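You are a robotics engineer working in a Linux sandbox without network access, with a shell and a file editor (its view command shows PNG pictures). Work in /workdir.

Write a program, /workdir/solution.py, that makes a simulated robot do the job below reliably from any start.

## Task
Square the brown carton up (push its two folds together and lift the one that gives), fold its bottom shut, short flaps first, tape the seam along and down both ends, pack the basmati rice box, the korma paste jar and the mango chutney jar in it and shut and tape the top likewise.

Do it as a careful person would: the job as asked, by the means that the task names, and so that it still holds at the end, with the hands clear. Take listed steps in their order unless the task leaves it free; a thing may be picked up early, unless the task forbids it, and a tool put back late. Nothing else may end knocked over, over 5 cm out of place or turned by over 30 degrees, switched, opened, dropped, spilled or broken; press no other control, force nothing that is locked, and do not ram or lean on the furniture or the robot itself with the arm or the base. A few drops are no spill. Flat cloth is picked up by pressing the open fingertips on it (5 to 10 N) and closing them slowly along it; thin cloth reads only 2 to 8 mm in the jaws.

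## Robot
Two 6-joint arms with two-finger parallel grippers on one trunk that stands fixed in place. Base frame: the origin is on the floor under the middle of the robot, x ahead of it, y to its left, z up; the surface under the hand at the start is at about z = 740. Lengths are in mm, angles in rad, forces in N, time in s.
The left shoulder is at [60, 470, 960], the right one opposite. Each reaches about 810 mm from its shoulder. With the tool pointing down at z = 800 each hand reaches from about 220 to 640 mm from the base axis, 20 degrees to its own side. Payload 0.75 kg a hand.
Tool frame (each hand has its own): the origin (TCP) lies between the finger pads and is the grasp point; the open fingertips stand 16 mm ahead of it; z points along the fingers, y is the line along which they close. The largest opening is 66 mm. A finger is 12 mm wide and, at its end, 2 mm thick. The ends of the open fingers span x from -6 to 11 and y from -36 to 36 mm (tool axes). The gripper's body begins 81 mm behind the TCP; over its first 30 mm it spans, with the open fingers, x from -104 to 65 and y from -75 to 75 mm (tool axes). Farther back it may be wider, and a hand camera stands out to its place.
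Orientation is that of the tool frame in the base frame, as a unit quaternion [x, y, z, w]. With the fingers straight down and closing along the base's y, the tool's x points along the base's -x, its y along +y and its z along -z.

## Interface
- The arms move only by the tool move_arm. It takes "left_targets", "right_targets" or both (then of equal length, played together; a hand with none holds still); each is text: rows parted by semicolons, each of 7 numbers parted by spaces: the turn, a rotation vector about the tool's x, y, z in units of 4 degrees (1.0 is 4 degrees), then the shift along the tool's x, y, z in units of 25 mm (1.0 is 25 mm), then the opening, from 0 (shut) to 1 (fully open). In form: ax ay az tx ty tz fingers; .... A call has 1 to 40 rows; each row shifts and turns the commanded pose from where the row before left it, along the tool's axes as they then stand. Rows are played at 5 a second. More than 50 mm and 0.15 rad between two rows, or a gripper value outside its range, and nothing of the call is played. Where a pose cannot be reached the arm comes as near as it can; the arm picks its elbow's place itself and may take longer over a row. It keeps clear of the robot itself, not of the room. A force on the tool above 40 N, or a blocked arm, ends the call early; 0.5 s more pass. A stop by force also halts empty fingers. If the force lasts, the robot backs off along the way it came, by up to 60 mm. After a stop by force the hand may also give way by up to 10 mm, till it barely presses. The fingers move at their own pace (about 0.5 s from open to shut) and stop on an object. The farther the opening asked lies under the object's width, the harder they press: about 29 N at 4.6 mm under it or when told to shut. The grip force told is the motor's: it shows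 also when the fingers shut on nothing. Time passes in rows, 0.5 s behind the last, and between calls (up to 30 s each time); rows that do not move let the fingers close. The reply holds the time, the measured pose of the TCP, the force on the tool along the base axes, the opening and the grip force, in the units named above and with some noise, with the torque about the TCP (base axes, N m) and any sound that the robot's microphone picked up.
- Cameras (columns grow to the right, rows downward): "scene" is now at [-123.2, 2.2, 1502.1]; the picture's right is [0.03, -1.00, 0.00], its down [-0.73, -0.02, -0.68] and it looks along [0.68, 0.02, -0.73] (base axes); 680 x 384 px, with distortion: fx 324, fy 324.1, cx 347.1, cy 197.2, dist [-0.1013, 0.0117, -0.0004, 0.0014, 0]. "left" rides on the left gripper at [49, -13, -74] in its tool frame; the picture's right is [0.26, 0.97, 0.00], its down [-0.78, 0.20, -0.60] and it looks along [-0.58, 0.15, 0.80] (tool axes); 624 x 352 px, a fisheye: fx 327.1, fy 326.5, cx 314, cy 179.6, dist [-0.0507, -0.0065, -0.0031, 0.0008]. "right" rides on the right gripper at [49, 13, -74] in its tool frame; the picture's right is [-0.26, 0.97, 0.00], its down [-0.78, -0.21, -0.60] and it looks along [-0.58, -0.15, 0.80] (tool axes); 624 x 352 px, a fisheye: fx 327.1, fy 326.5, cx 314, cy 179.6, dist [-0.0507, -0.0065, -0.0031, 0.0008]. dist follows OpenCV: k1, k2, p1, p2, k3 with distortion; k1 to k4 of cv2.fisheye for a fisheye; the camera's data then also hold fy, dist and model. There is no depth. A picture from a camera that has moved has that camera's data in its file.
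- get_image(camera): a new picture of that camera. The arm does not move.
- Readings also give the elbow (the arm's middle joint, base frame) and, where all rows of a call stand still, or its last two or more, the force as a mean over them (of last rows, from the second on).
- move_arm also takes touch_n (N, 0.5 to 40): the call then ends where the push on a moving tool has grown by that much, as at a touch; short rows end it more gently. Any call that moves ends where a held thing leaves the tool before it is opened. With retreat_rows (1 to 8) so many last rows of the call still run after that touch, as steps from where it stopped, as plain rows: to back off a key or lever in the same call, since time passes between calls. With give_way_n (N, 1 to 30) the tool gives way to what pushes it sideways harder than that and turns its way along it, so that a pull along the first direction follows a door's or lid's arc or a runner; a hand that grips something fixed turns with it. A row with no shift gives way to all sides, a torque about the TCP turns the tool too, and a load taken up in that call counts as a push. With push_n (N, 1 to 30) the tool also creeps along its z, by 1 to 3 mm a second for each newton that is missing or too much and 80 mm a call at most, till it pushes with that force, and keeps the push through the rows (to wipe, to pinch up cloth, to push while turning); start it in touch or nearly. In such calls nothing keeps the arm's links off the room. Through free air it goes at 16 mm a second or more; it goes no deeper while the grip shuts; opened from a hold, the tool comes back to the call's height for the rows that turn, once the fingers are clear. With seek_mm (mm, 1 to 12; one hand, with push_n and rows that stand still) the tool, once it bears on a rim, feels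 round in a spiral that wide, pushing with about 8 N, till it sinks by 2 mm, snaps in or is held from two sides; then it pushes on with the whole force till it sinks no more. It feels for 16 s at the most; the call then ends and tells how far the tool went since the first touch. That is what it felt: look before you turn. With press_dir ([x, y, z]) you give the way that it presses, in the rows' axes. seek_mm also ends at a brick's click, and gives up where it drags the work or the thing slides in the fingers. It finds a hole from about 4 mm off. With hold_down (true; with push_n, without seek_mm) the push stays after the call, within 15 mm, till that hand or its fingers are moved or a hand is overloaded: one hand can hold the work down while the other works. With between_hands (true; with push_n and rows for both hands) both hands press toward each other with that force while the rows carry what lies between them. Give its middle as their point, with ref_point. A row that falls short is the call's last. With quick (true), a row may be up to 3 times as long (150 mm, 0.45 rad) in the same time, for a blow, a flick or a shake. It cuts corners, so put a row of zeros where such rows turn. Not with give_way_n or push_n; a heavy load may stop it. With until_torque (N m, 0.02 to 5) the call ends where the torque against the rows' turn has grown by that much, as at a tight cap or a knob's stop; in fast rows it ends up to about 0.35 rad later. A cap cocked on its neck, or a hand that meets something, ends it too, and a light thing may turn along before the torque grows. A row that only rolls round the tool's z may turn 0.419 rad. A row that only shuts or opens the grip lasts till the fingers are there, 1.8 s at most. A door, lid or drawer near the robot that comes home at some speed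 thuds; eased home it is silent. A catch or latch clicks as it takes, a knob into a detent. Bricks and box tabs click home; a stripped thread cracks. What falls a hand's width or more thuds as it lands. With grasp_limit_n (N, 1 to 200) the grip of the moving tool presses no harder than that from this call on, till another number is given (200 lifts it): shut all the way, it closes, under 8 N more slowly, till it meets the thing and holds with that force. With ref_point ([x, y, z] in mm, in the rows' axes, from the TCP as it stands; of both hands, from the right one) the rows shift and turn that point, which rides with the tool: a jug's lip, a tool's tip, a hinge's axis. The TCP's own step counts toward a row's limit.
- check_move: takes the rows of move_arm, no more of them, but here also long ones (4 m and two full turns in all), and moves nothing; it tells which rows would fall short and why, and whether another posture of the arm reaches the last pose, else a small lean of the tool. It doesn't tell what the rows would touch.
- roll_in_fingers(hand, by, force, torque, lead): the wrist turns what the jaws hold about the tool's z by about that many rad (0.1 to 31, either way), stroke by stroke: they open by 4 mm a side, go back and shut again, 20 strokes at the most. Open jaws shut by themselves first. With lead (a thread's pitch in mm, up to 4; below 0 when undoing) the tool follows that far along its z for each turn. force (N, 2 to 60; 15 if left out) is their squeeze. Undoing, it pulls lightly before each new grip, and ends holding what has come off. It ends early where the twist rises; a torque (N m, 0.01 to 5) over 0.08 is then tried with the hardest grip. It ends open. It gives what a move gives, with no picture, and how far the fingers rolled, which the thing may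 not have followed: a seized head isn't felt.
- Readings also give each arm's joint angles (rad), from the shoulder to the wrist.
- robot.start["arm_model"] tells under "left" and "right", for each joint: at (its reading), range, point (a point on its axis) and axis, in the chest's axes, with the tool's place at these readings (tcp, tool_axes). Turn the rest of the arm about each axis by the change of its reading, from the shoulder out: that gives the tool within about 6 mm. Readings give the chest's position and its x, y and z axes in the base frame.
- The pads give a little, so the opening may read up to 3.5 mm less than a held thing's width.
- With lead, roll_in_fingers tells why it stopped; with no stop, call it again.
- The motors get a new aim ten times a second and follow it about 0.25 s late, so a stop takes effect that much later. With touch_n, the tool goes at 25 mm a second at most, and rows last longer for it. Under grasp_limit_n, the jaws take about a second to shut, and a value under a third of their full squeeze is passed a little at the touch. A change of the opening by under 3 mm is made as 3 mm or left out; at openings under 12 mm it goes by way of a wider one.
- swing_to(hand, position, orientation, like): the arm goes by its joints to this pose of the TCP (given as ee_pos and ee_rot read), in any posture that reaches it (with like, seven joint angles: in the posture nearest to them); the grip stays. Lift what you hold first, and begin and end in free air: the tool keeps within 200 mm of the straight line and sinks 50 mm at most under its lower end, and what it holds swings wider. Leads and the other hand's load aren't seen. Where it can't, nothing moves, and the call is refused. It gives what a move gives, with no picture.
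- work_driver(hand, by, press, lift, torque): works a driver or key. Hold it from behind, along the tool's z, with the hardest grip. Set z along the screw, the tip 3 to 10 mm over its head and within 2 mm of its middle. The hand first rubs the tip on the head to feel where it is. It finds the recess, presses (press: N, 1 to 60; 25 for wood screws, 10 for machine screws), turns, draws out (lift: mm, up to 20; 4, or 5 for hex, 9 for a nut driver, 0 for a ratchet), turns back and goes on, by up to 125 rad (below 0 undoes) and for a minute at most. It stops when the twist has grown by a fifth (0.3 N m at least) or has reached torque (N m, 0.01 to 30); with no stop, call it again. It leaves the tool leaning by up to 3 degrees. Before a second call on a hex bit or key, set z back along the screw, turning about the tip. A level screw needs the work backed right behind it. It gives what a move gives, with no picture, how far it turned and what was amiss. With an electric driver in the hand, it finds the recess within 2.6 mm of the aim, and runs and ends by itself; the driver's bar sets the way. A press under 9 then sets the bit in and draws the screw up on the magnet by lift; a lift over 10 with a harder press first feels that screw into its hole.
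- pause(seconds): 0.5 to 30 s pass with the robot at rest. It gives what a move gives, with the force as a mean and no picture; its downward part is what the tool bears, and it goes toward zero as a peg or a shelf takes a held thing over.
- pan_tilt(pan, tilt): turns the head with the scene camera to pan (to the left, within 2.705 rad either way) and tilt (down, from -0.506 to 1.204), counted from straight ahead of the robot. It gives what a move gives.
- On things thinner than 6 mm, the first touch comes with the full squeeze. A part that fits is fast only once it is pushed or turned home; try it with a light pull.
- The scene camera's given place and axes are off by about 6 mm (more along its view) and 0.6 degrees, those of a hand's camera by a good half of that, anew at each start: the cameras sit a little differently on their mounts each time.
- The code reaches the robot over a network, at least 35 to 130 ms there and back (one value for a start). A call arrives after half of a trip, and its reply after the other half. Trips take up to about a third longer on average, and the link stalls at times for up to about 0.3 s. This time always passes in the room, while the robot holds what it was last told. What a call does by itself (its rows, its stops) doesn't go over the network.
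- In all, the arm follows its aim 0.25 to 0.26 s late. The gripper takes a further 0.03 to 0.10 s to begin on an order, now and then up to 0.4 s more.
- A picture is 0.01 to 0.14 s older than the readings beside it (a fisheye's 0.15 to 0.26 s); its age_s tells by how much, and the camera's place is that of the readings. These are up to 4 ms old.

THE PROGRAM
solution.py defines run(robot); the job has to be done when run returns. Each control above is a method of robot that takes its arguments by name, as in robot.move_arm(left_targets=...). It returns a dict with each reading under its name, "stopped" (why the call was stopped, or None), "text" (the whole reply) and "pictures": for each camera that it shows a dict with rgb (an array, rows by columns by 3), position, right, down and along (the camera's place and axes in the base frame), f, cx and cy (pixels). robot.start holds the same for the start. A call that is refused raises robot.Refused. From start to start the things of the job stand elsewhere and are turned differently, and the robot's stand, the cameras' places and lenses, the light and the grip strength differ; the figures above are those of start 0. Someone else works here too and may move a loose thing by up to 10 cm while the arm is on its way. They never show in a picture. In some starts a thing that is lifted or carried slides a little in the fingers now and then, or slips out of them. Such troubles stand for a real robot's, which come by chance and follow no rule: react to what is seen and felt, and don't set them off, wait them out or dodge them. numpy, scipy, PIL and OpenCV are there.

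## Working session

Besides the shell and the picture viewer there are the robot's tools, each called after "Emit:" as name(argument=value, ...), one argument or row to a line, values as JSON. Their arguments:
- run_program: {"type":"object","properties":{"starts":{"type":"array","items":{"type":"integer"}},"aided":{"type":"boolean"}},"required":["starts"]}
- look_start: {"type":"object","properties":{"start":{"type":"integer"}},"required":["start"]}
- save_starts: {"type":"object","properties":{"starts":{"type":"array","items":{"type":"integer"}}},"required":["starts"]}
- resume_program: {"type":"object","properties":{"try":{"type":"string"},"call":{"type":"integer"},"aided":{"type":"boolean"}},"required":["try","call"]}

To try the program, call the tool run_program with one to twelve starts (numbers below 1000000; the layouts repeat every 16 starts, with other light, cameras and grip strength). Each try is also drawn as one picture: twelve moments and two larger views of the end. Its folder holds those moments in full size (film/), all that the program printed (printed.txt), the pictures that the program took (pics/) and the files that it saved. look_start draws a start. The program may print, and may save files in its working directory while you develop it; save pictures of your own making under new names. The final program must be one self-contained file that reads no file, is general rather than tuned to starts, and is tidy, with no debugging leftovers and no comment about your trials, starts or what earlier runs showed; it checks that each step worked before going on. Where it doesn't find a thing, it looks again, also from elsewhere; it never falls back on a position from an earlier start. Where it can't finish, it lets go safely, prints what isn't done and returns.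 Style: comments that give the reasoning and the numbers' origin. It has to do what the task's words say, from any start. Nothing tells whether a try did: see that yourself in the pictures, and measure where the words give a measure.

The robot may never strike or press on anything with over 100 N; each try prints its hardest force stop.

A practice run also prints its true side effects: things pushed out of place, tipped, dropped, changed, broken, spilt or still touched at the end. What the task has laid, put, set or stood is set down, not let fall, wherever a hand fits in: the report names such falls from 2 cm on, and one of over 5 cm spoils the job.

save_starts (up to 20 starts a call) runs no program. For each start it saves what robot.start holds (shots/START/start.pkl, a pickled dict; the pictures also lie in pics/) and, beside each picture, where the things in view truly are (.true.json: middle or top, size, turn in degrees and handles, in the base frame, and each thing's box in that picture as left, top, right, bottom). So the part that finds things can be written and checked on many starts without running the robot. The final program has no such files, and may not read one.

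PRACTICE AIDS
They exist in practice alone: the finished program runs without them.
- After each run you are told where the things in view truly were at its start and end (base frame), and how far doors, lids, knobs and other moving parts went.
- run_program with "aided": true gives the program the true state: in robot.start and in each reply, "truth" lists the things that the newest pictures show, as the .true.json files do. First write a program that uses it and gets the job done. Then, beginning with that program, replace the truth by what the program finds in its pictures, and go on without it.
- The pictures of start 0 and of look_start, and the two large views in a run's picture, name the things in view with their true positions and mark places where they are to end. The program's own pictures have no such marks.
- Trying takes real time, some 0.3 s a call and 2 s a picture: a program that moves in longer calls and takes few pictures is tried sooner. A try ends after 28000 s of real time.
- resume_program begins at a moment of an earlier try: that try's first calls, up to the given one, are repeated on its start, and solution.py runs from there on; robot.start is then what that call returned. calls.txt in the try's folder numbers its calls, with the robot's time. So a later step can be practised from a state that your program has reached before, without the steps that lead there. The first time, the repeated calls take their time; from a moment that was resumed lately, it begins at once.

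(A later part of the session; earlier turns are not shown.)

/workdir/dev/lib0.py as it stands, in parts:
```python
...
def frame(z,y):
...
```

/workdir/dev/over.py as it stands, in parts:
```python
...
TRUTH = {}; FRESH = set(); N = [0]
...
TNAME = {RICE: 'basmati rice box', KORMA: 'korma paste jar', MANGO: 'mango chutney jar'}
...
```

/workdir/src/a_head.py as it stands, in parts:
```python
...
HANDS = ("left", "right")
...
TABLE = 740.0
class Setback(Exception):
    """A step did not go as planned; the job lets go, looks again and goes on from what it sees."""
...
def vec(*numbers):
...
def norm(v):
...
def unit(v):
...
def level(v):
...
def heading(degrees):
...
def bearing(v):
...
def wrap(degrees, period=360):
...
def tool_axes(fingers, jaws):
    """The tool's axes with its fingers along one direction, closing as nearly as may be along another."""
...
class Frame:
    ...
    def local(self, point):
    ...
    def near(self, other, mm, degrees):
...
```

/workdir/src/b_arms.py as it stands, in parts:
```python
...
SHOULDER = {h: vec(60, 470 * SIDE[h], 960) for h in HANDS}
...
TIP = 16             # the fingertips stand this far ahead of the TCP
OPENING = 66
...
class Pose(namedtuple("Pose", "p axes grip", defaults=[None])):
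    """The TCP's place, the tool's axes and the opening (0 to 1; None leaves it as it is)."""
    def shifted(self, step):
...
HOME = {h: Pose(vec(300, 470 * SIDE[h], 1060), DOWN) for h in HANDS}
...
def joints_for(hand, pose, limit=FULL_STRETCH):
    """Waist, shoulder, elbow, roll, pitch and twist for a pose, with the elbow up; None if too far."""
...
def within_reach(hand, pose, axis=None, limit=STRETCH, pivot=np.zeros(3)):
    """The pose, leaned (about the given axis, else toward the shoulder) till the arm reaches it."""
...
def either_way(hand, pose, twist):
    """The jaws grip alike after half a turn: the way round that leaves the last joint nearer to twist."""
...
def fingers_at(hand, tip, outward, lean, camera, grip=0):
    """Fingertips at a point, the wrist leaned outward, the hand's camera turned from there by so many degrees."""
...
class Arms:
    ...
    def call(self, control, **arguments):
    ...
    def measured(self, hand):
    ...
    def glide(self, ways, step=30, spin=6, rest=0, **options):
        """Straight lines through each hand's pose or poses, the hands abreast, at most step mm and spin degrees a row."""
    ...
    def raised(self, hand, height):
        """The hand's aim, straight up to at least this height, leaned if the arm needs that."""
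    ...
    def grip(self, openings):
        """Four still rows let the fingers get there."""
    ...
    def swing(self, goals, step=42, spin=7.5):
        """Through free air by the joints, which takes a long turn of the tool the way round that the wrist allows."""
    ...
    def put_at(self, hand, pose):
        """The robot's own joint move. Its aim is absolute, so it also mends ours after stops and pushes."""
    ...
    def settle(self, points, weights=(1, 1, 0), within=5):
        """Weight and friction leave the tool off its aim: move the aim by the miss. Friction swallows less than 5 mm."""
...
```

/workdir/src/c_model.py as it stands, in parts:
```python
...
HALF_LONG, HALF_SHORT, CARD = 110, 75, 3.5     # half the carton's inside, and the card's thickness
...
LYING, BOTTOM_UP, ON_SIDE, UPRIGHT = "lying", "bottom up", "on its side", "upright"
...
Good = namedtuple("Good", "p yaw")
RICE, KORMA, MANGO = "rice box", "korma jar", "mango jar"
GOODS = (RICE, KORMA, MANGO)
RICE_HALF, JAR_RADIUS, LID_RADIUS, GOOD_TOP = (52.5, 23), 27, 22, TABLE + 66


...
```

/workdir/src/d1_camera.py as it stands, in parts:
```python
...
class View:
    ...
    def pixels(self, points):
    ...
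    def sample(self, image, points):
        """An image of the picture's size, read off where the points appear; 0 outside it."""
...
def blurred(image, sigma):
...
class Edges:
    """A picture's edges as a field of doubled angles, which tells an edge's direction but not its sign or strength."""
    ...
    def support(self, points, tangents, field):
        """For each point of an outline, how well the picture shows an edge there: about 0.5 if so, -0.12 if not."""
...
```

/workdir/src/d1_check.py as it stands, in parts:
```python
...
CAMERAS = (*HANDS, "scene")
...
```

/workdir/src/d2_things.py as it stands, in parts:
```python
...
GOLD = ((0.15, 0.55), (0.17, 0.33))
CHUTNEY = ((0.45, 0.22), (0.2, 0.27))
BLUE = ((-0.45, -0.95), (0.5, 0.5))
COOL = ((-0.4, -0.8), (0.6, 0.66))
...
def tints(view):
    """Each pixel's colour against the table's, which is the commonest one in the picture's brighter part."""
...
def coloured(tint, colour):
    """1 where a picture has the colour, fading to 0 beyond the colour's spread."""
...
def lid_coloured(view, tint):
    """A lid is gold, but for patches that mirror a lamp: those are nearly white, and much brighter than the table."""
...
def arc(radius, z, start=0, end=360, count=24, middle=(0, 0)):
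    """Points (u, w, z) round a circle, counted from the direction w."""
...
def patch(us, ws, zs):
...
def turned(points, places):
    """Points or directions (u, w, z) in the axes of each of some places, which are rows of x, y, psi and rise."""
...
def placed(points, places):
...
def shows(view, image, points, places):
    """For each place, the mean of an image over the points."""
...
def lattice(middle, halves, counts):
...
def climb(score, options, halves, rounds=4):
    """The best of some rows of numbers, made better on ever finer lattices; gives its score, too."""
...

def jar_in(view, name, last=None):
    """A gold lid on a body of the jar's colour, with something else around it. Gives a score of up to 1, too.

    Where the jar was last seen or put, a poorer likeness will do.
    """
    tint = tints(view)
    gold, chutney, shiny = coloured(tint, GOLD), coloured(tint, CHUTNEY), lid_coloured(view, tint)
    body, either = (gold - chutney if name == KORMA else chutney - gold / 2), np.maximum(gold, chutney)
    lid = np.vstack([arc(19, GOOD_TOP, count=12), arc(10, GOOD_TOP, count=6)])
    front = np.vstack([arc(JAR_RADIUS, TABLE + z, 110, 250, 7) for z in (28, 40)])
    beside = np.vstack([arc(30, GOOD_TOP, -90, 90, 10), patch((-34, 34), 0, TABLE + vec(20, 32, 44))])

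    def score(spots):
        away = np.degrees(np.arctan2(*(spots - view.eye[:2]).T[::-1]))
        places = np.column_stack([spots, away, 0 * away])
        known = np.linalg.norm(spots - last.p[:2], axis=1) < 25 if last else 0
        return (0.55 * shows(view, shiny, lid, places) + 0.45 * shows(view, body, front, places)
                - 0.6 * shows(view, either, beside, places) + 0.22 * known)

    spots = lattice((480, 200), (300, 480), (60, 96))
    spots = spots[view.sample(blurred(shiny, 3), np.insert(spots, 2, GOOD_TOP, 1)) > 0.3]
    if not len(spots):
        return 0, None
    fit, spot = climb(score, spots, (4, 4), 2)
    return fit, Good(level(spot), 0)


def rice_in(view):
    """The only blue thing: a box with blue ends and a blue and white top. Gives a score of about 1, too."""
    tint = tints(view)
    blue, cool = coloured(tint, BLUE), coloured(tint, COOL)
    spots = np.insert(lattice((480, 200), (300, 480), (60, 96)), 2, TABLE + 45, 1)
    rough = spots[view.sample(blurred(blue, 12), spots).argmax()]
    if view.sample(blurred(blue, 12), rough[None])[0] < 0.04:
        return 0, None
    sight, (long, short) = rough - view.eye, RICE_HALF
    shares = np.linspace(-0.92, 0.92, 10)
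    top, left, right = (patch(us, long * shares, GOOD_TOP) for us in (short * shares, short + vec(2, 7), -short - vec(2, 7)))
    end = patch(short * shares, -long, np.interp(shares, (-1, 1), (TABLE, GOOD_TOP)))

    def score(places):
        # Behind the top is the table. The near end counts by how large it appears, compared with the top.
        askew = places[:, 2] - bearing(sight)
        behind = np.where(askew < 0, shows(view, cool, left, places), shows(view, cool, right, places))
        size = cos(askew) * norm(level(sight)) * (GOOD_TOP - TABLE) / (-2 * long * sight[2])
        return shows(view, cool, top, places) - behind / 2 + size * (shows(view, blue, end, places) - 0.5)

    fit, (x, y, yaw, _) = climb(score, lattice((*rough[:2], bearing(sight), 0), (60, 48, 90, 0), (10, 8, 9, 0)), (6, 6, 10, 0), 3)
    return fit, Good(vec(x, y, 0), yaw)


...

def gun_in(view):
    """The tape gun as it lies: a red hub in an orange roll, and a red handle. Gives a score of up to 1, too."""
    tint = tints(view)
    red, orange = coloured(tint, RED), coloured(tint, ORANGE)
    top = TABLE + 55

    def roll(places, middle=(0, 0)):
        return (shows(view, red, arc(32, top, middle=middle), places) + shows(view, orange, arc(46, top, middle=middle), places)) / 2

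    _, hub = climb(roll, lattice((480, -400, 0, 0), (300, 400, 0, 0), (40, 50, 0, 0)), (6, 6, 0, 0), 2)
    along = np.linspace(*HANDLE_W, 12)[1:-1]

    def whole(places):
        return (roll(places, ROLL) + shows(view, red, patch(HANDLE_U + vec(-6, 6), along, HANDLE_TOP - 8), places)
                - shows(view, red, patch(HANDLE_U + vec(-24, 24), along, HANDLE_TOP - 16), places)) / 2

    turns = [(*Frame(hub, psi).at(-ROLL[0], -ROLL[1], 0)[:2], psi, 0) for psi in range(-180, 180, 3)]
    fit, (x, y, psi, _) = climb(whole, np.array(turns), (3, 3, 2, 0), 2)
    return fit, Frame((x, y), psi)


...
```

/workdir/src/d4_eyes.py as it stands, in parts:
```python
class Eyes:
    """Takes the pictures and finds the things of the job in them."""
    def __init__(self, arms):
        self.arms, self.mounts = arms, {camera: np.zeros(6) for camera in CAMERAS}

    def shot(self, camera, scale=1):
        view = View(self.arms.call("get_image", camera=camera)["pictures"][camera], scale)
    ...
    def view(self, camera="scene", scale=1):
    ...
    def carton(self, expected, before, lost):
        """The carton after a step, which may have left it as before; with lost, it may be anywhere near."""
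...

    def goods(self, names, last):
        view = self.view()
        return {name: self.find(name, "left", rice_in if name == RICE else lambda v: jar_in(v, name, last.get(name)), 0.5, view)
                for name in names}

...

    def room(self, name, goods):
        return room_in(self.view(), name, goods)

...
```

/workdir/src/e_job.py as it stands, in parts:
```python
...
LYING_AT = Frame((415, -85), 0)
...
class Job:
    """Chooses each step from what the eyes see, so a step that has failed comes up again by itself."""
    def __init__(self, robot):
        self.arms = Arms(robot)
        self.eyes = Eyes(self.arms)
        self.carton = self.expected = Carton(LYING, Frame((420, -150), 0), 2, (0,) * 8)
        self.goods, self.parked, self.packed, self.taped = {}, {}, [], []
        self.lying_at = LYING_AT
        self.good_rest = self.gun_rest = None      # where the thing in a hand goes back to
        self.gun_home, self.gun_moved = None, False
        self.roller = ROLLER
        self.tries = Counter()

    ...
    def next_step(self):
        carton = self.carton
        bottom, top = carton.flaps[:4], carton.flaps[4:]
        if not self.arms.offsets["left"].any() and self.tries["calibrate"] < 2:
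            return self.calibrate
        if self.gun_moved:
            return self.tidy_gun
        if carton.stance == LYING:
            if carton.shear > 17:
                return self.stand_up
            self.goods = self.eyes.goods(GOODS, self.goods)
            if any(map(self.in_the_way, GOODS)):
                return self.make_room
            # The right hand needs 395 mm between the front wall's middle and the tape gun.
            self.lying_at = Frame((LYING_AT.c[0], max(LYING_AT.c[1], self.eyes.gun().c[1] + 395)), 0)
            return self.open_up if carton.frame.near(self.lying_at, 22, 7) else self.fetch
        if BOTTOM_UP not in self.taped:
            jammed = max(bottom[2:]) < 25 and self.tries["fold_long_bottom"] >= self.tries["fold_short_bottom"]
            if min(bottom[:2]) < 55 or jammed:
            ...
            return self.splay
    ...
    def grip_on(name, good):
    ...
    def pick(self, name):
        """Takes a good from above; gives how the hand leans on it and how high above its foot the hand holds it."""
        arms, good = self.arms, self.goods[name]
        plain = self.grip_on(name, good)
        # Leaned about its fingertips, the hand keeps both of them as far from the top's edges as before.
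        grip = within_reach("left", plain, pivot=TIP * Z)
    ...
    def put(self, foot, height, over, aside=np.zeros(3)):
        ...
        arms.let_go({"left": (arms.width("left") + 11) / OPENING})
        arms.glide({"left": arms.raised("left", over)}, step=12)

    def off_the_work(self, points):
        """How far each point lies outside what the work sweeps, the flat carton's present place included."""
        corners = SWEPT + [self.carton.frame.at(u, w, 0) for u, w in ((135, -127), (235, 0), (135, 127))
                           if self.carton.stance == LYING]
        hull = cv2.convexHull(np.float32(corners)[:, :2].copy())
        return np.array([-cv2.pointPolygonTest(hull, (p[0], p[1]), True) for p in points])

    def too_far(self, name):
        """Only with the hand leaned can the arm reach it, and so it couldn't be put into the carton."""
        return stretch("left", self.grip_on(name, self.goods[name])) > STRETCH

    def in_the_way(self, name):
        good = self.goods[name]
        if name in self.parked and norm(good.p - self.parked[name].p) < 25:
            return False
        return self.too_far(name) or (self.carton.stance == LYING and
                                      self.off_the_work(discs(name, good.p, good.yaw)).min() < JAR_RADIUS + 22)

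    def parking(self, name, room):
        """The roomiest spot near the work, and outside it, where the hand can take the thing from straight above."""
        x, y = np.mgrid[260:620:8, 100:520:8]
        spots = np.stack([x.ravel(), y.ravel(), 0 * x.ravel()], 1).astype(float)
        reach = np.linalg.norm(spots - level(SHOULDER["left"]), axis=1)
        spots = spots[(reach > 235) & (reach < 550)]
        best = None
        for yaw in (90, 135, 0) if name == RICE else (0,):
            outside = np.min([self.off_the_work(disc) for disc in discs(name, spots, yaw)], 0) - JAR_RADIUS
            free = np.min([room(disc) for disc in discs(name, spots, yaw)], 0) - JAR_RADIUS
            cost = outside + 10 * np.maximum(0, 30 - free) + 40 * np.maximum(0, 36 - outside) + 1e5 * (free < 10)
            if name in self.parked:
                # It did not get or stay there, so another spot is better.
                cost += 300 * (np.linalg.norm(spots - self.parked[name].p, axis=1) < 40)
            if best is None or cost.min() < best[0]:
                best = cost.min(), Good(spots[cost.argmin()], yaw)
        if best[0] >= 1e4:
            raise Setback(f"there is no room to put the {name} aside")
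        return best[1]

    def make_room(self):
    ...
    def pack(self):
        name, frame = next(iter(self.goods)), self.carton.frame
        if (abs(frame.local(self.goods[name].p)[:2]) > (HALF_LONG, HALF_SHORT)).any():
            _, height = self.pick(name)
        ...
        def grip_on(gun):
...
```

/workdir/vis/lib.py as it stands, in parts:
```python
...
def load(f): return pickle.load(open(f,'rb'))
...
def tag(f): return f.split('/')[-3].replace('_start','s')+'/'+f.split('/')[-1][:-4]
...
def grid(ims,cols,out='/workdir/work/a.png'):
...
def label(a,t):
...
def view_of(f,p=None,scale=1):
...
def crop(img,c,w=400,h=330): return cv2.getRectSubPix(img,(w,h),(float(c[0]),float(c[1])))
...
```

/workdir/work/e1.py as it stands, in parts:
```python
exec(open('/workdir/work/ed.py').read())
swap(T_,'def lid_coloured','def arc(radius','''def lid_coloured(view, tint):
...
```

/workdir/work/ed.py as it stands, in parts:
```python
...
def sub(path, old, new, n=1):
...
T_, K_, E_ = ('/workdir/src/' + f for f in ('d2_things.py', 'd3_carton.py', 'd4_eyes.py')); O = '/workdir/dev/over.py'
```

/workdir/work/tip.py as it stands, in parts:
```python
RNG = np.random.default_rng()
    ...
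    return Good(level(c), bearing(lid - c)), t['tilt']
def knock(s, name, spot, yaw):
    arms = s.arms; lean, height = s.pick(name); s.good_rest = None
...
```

```bash
cd /workdir; grep -h "tip \|fail" runs/144*/log.txt | cut -c1-140
```

```text
failed stopped in row 5 (left hand): the force on the tool passed its limit at 40 N (the readings are from after the stop); the commanded po
      tip r fast 28 x+1 (-9,46)F15:-34/0 (84,17)F-6:22/90 UP
      tip r ride -63 x+1 (-11,45)F15:-33/0 (26,38)F9:-8/48 (37,13)F4:-8/48 (69,13)F-7:-8/48 UP
      tip r arc -17 x+1 (-8,39)F4:-124/0 (26,20)F-5:-124/0 (46,4)F-5:-124/0 (74,16)F-6:-124/0 no
      tip r fast -16 x+1 (-11,46)F14:-38/0 (87,10)F-5:20/90 UP
      tip r ride 62 x+1 (-10,45)F14:-33/0 (13,45)F18:-18/29 (38,15)F2:-18/29 (69,13)F-8:-18/29 no
failed stopped in row 4 (left hand): the force on the tool passed its limit at 46 N (the readings are from after the stop); the commanded po
      tip r fast 2 x+1 (-10,46)F16:-34/0 (85,20)F-5:22/90 UP
failed stopped in row 8 (left hand): the force on the tool passed its limit at 46 N (the readings are from after the stop); the commanded po
      tip r arc -49 x+1 (-10,48)F19:-34/0 (16,44)F18:-17/33 (40,14)F3:1/90 (72,11)F-6:1/90 UP
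      tip r fast 48 x+1 (-10,47)F15:-33/0 (83,17)F-5:24/90 UP
      tip r ride 64 x+1 (-10,45)F16:-33/0 (15,46)F18:-17/30 (37,15)F5:1/90 (66,15)F-4:1/90 UP
      tip r arc 39 x+1 (-9,49)F17:-34/0 (12,46)F18:-21/26 (40,15)F4:4/90 (74,13)F-7:4/90 UP
      tip r fast 64 x+1 (-10,47)F17:-33/0 (85,25)F0:26/90 UP
      tip r ride 65 x+1 (-10,45)F14:-33/0 (25,43)F11:-10/46 (38,15)F3:-4/90 (68,15)F-6:-4/90 UP
      tip r arc -25 x+1 (-12,49)F18:-36/0 (12,45)F17:-21/30 (40,15)F3:6/90 (75,15)F-6:6/90 UP
      tip r fast -49 x+1 (-10,47)F16:-34/0 (83,16)F-6:22/90 UP
      tip r ride -15 x+1 (-8,37)F4:-81/0 (23,22)F-6:-81/0 (38,15)F4:-81/0 (74,18)F-8:-81/0 no
      tip r fast 37 x+1 (-11,47)F15:-34/0 (84,16)F-5:-34/0 no
      tip r ride 38 x+1 (-10,36)F4:22/90 (9,33)F4:65/90 (9,46)F25:75/90 (49,45)F14:115/90 UP
failed an arm fell short of its way
      tip r fast -47 x+1 (-9,37)F2:-33/37 (82,15)F-4:-33/37 no
      tip r ride -47 x+1 (-7,31)F4:-45/90 (18,16)F-6:-45/90 (13,44)F23:-45/90 (76,43)F16:-45/90 UP
      tip r arc -16 x+1 (-12,48)F13:-36/0 (12,45)F16:-19/30 (39,16)F4:7/90 (75,13)F-7:7/90 UP
      tip r fast 69 x+1 (-10,46)F15:-33/0 (80,26)F2:26/90 UP
      tip r ride 47 x+1 (-10,45)F12:-34/0 (13,46)F17:-18/29 (39,15)F3:3/90 (71,14)F-9:3/90 UP
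```

```bash
cd /workdir; cat > vis/tp2.py <<'E'
exec(open('/workdir/vis/lib.py').read())
TN={RICE:'basmati rice box',KORMA:'korma paste jar',MANGO:'mango chutney jar'}
def cases(pat='14[1-9]*'):
    for f in sorted(glob.glob(f'/workdir/runs/{pat}/p/*.pkl'))+['/workdir/runs/136_start62/p/101s.pkl','/workdir/runs/131_start47/p/315s.pkl']:
        p,T,r,n=load(f)
        if not (n.get('what','').startswith('tipped') or '/13' in f): continue
        for name in ([n['name']] if f[-5]=='l' and 'name' in n else GOODS):
            t=next((x for x in T or [] if x['name']==TN[name]),None)
            if t is None: continue
            c=vec(*t['centre']); yaw=t['yaw']
            if name!=RICE:
                lids=[vec(*x['centre']) for x in T if x['name']=='lid' and norm(vec(*x['centre'])-c)<36]; yaw=bearing(lids[0]-c) if lids else None
            yield f,name,c,yaw,t['tilt'],n
if __name__=='__main__' and len(sys.argv)>1 and sys.argv[1]=='show':
    ims=[];seen=set()
    for f,name,c,yaw,tilt,n in cases():
        key=(f.split('/p/')[0],name,tuple(np.round(c/25)),tilt//45)
        if f[-5]=='s' and tilt>45 and key not in seen:
            seen.add(key); v=view_of(f); ims.append(label(cv2.resize(crop(np.uint8(v.rgb),v.pixels(c),60,56),None,fx=2.2,fy=2.2,interpolation=cv2.INTER_CUBIC),f'{tag(f)} {tilt}'))
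    print(len(ims)); grid(ims[:60],10)
E
python3 vis/tp2.py show
```

```text
43
```

View /workdir/work/a.png

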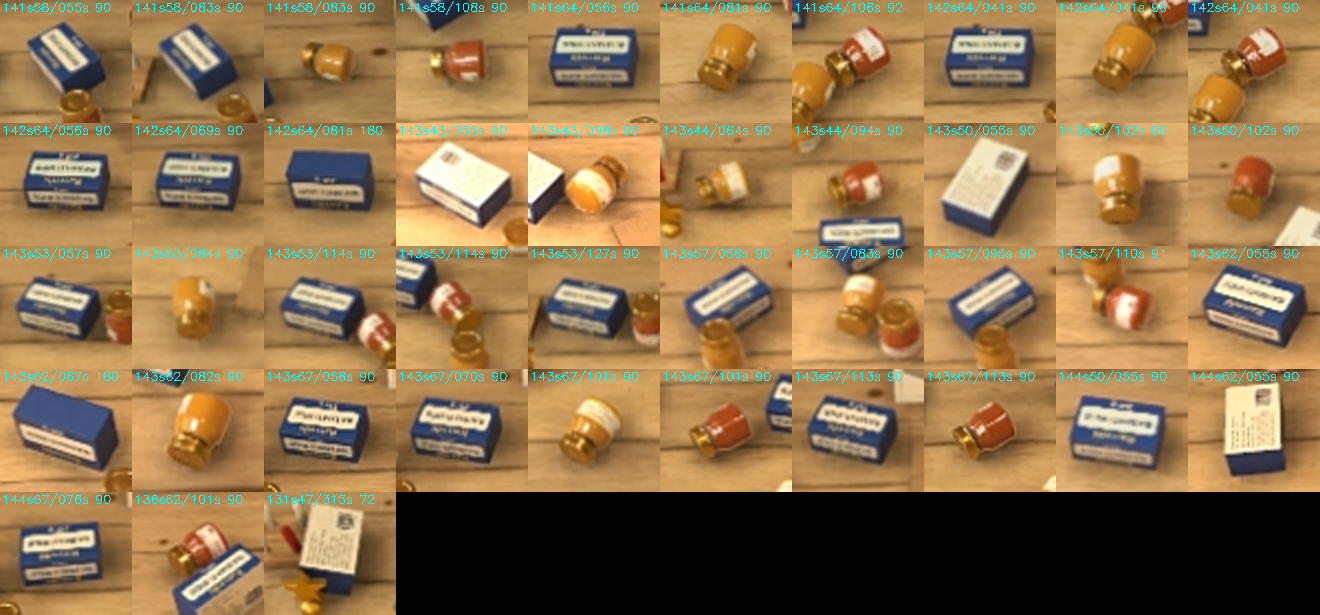

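```bash
cd /workdir; python3 - <<'E'
exec(open('/workdir/work/ed.py').read())
sub(T_,'''def gun_in(view):''','''def newly_in(view, earlier, name):
    """Where a good's colour has appeared since an earlier picture of the head's camera, or None."""
    colour = {RICE: BLUE, KORMA: GOLD, MANGO: CHUTNEY}[name]
    spots = np.insert(GOODS_AREA, 2, TABLE + 30, 1)
    gain = view.sample(blurred(coloured(tints(view), colour) - coloured(tints(earlier), colour), 5), spots)
    return level(spots[gain.argmax()]) if gain.max() > 0.2 else None


def lying_in(view, name, near):
    """A good that lies on its side, from above; a jar's yaw is where its lid points. Gives a score of about 1, too."""
    edges, tint = Edges(view), tints(view)
    image, shares = coloured(tint, COOL), np.linspace(-0.8, 0.8, 6)
    if name == RICE:
        side = patch(LYING_HALF, np.linspace(-48, 48, 12), TABLE + 2 * RICE_HALF[1])
        ends = patch(LYING_HALF * shares, RICE_HALF[0] * vec(-1, 1), side[0, 2])
        marks = []
    else:
        side = np.vstack([patch(JAR_RADIUS, np.linspace(-28, 6, 8), TABLE + JAR_RADIUS),
                          patch(LID_RADIUS, np.linspace(24, 34, 4), TABLE + JAR_RADIUS)])
        ends, neck, lid, body = (np.vstack([arc(radius, w, -55, 55, 6)[:, (0, 2, 1)] + side[0, 2] * Z for radius, w in rings])
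                                 for rings in (((25, -LYING_HALF), (22, 36)), ((20, 19),), ((22, 26), (22, 32)), ((27, -9), (27, 7))))
        gold, chutney = lid_coloured(view, tint), coloured(tint, CHUTNEY)
        dark = np.minimum(cv2.morphologyEx(np.log(view.rgb[..., 0] + 20), cv2.MORPH_BLACKHAT, np.ones((9, 9))), 0.5)
        image = np.max([image, gold, chutney], 0)
        marks = [(0.3 * (gold - 1), lid), (0.3 * ((gold if name == KORMA else chutney) - 1), body), (dark, neck)]
    line = np.vstack([side, side * (-1, 1, 1), ends])
    outward = np.repeat([X, -X, -Y, Y], (12, 12, 6, 6), 0)
    image = blurred(image, 1.5)
    marks += [(image, line - 4 * outward), (-image, line + 4 * outward)]

    def score(places):
        return (sum(shows(view, mark, points, places) for mark, points in marks)
                + edges.support(placed(line, places), turned(np.cross(Z, outward), places), edges.coarse).mean(-1))

    fit, (x, y, yaw, _) = climb(score, lattice((*near[:2], 0, 0), (90, 90, 180, 0), (15, 15, 15, 0)), (4, 4, 8, 0))
    return fit, Good(vec(x, y, 0), yaw)


def gun_in(view):''')
sub(T_,'''    spots = lattice((480, 200), (300, 480), (60, 96))
    spots = spots[view.sample(blurred(shiny, 3), np.insert(spots, 2, GOOD_TOP, 1)) > 0.3]''','''    spots = GOODS_AREA[view.sample(blurred(shiny, 3), np.insert(GOODS_AREA, 2, GOOD_TOP, 1)) > 0.3]''')
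sub(T_,'np.insert(lattice((480, 200), (300, 480), (60, 96)), 2, TABLE + 45, 1)','np.insert(GOODS_AREA, 2, TABLE + 45, 1)')
sub(T_,'''def jar_in(view''','''# Every 5 mm over as much of the table as the left hand can reach.
GOODS_AREA = lattice((480, 200), (300, 480), (60, 96))


def jar_in(view''')
sub(C,'''RICE_HALF, JAR_RADIUS, LID_RADIUS, GOOD_TOP = (52.5, 23), 27, 22, TABLE + 66
''','''RICE_HALF, JAR_RADIUS, LID_RADIUS = (52.5, 23), 27, 22
GOOD_TOP, LYING_HALF = TABLE + 66, 33          # all three are equally high
''')
E
cat > vis/tp3.py <<'E'
exec(open('/workdir/vis/tp2.py').read())
from collections import defaultdict
R=defaultdict(list); t0=time.time();k=0
for f,name,c,yaw,tilt,n in cases():
    if f[-5]!='l' or n['h'] not in(150,170): continue
    v=view_of(f,scale=0.5); sc,g=lying_in(v,name,c+(25,-30,0)); k+=1; ly=45<tilt<135
    R[name,ly].append(f"{tag(f)[2:-1]} {sc:.2f}"+(f" {norm(level(g.p-c)):.0f}/{'-' if yaw is None else round(wrap(g.yaw-yaw,180 if name==RICE else 360))}" if ly else f' o{norm(level(v.eye-c)):.0f}'))
for k_,x in R.items(): print(k_,' | '.join(x))
print((time.time()-t0)/k)
E
python3 vis/tp3.py
```

```text
('rice box', True) 1s58/061 0.90 1/0 | 1s64/062 1.01 7/0 | 3s43/058 0.83 4/-2 | 3s50/058 0.66 7/0 | 3s53/060 0.63 9/1 | 3s57/059 0.78 6/-1 | 3s62/058 0.46 4/0 | 3s67/061 0.56 8/0 | 4s50/058 0.54 5/0 | 4s50/089 0.76 6/0 | 4s50/114 0.80 7/0 | 4s50/141 0.67 5/0 | 4s50/151 0.64 5/1 | 4s50/179 0.49 26/-89 | 4s50/220 0.79 6/0 | 4s50/245 0.47 6/0 | 4s62/058 0.62 2/-1 | 4s62/085 0.89 2/0 | 4s62/110 0.67 4/-2 | 4s62/137 0.46 27/90 | 4s62/164 0.73 4/-1 | 4s62/189 0.42 27/87 | 4s62/216 0.69 3/0 | 4s62/243 0.47 4/1 | 4s62/268 1.03 3/0 | 4s62/278 0.79 1/0 | 4s67/079 0.66 7/2 | 4s67/153 0.65 7/1 | 4s67/180 0.64 7/0 | 4s67/205 0.40 7/2
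('korma jar', True) 1s58/089 1.17 3/3 | 1s64/087 1.52 6/-3 | 3s44/067 0.74 5/6 | 3s53/087 0.70 9/-178 | 3s57/086 0.28 8/16 | 3s62/085 0.41 0/6
('mango jar', True) 1s58/114 1.56 2/1 | 1s64/112 1.23 6/5 | 3s44/097 0.50 5/-2 | 3s50/105 0.37 8/-3 | 3s53/117 0.51 7/5 | 3s57/113 0.72 89/98 | 3s67/104 0.42 8/22
('mango jar', False) 3s43/101 0.48 o93
('rice box', False) 4s50/097 0.27 o57 | 4s50/159 0.34 o63 | 4s50/203 0.52 o96 | 4s50/228 0.28 o35 | 4s50/259 0.49 o85 | 4s62/068 0.24 o44 | 4s62/093 0.22 o41 | 4s62/120 0.22 o39 | 4s62/147 0.19 o39 | 4s62/172 0.25 o70 | 4s62/199 0.35 o64 | 4s62/226 0.40 o59 | 4s62/251 0.33 o76 | 4s67/059 0.54 o101 | 4s67/097 0.09 o90 | 4s67/163 0.29 o50 | 4s67/188 0.30 o51 | 4s67/215 0.24 o48
0.372219366412009
```

```bash
cd /workdir; python3 work/pk.py work/a.png 0.62 3 runs/143_start57/p/086l.pkl runs/143_start57/p/113l.pkl runs/144_start62/p/137l.pkl runs/143_start53/p/087l.pkl runs/141_start64/p/109l.pkl runs/141_start58/p/058l.pkl
```

```text
(no output)
```

View /workdir/work/a.png

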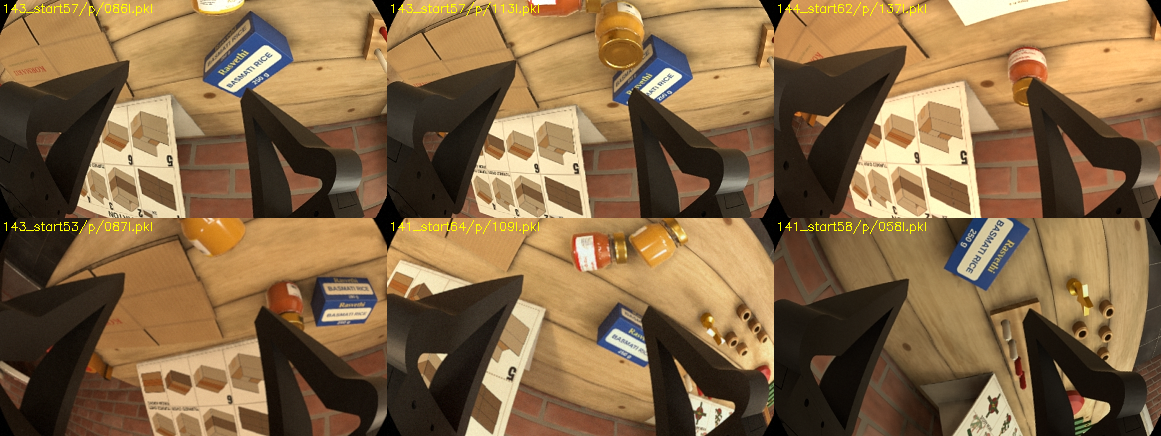

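```bash
cd /workdir; python3 - <<'E'
exec(open('/workdir/work/ed.py').read())
sub(T_,'(90, 90, 180, 0), (15, 15, 15, 0)','(66, 66, 180, 0), (13, 13, 18, 0)')
sub(E_,'''        self.arms, self.mounts = arms, {camera: np.zeros(6) for camera in CAMERAS}
''','''        self.arms, self.mounts = arms, {camera: np.zeros(6) for camera in CAMERAS}
        self.goods_view = None
''')
sub(E_,'''    def goods(self, names, last):
        view = self.view()
''','''    def goods(self, names, last):
        view = self.goods_view = self.view()
''')
sub(E_,'''    def room(self, name, goods):''','''    def strayed_to(self, name, guess):
        seen = newly_in(self.view(), self.goods_view, name)
        return guess if seen is None else seen

    def lying(self, name, near):
        """The good if it lies on its side, else None. From anywhere but right above, a standing box looks as wide."""
        for _ in range(2):
            # At this lean the hand's camera looks down; the gripper's long side keeps off the trunk and the wall.
            aside = np.cross(Z, unit(level(near - SHOULDER["left"]))) * np.sign(420 - near[0])
            self.arms.swing({"left": fingers_at("left", near + (TABLE + 160) * Z, aside, 26, 180, grip=1)})
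            self.arms.call("pause", seconds=0.5)
            score, good = lying_in(self.view("left", 0.5), name, near)
            if score < 0.7:
                return None
            near = good.p
        return good

    def room(self, name, goods):''')
sub(J,'''        self.lying_at = LYING_AT
        self.good_rest''','''        self.handled, self.astray = None, {}       # the good that the left hand is at; where it lost others
        self.lying_at = LYING_AT
        self.good_rest''')
sub(J,'''            return self.tidy_gun
''','''            return self.tidy_gun
        if self.astray:
            return self.right_good
''')
sub(J,'''        self.good_rest = self.gun_rest = None
        for hand in HANDS:''','''        if self.handled:
            self.astray[self.handled] = level(arms.measured("left").p)
        self.handled = self.good_rest = self.gun_rest = None
        for hand in HANDS:''')
sub(J,'''        arms, good = self.arms, self.goods[name]
        plain = self.grip_on(name, good)
''','''        arms, good = self.arms, self.goods[name]
        self.handled, plain = name, self.grip_on(name, good)
''')
sub(J,'''        arms.glide({"left": arms.raised("left", over)}, step=12)

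''','''        arms.glide({"left": arms.raised("left", over)}, step=12)
        self.handled = None

    def in_carton(self, point):
        return self.carton.stance == UPRIGHT and (abs(self.carton.frame.local(point)[:2]) < (HALF_LONG, HALF_SHORT)).all()

    def right_good(self):
        """A good that has slipped or was missed may lie on its side. It stays astray till it is no longer seen lying."""
        name = next(iter(self.astray))
        place = self.eyes.strayed_to(name, self.astray.pop(name))
        if self.in_carton(place):
            return self.packed.append(name)
        room = self.eyes.room(name, {**self.goods, name: self.goods[name]._replace(p=place)})
        self.handled = name
        good = self.eyes.lying(name, place)
        if good:
            ways = [heading(good.yaw + spin) for spin in ((90, -90) if name == RICE else (180,))]
            way = max(ways, key=lambda option: room(good.p + 85 * option[None])[0])
            self.tip_up(good.p + LYING_HALF * way + Z * (TABLE if name == RICE else TABLE + 3), way)
            self.astray[name] = good.p
        self.arms.put_at("left", HOME["left"])
        self.handled = None

    def tip_up(self, edge, way):
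        """Two fingertips, astride a jar, press 10 mm from the top's edge and draw it on an arc round the lower one."""
        arms, across = self.arms, np.cross(Z, way)
        plain = either_way("left", Pose(edge + (46 + TIP) * Z, tool_axes(-Z, across), 28 / OPENING), 0)

        def at(ahead, up):
            return within_reach("left", plain.turned(across, 20, TIP * Z).shifted(ahead * way + up * Z), pivot=TIP * Z)

        hover = at(-10, 26)
        arms.swing({"left": at(-10, 110)})
        arms.glide({"left": hover}, step=15, rest=1)
        arms.settle({"left": hover.p})
        lead = arms.aim["left"].p - hover.p
        stages = (-10, -4), (-10, -4), (8, -4), (20, -10), (30, -20), (40, -27), (58, -16)
        arms.glide({"left": [at(*stage).shifted(lead) for stage in stages]}, step=5, rest=1)
        arms.glide({"left": arms.raised("left", TABLE + 200)}, step=12)

''')
sub(J,'''        if (abs(frame.local(self.goods[name].p)[:2]) > (HALF_LONG, HALF_SHORT)).any():''','''        if not self.in_carton(self.goods[name].p):''')
s=open('/workdir/work/tip.py').read()
s=s[:s.index('def knock')]+'''
def knock(s, name):
    arms = s.arms; g = s.goods[name]; lean, height = s.pick(name)
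    arms.glide({'left': arms.raised('left', TABLE + 175)}, step=15)
    for k in range(300):
        yaw = RNG.uniform(-180, 180); p = g.p + unit(level(SHOULDER['left'] - g.p)) * k / 5
        low = Pose(p + (TABLE + 68) * Z, tool_axes(-Z, heading(yaw + 90)) @ lean).turned(heading(yaw if name == RICE else yaw + 90), RNG.choice([50, -50]))
        qs = [joints_for('left', low.shifted(z * Z - b * low.axes[:, 2]), 580) for z in (0, 120) for b in (0, 45)]
        if all(q is not None and abs(q[5]) < 150 and abs(q[3]) < 100 and 20 < q[4] < 110 and q[1] < 66 for q in qs) and (low.p - 250 * low.axes[:, 2])[0] > 230 and low.axes[2, 2] < -0.6: break
    high = low.shifted(120 * Z); back = -45 * low.axes[:, 2]
    arms.swing({'left': high}, step=25); arms.glide({'left': low}, step=12, rest=1); arms.grip({'left': 1}); s.good_rest = None
    arms.glide({'left': [low.shifted(back), high.shifted(back), high]}, step=12)
    raise Setback('knocked ' + name)
TODO = list(GOODS) * 2
def tipping(s):
    if not TODO: raise Enough
    s.tries.clear(); name = TODO.pop(0); s.goods = s.eyes.goods(GOODS, s.goods); knock(s, name)
Job.tipping = tipping
_next = Job.next_step
Job.next_step = lambda s: _next(s) if not s.arms.offsets['left'].any() or s.astray else s.tipping
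_lying_in = lying_in
def lying_in(view, name, near):
    sc, g = _lying_in(view, name, near); t = TRUTH[TNAME[name]]
    print(f'      LY [{N[0]}] {name[0]} {sc:.2f} rough {norm(level(near - t["centre"])):.0f} fine {norm(level(g.p - t["centre"])):.0f} tilt {t["tilt"]}', '' if TNAME[name] in FRESH else 'stale'); return sc, g
_lying = Eyes.lying
def lying(s, name, near): NOTE.clear(); NOTE.update(what='tipped hand', name=name, h=160); return _lying(s, name, near)
Eyes.lying = lying
'''
open('/workdir/work/tip5.py','w').write(s)
E
./bld x=work/tip5.py patience=20
```

```text
(no output)
```

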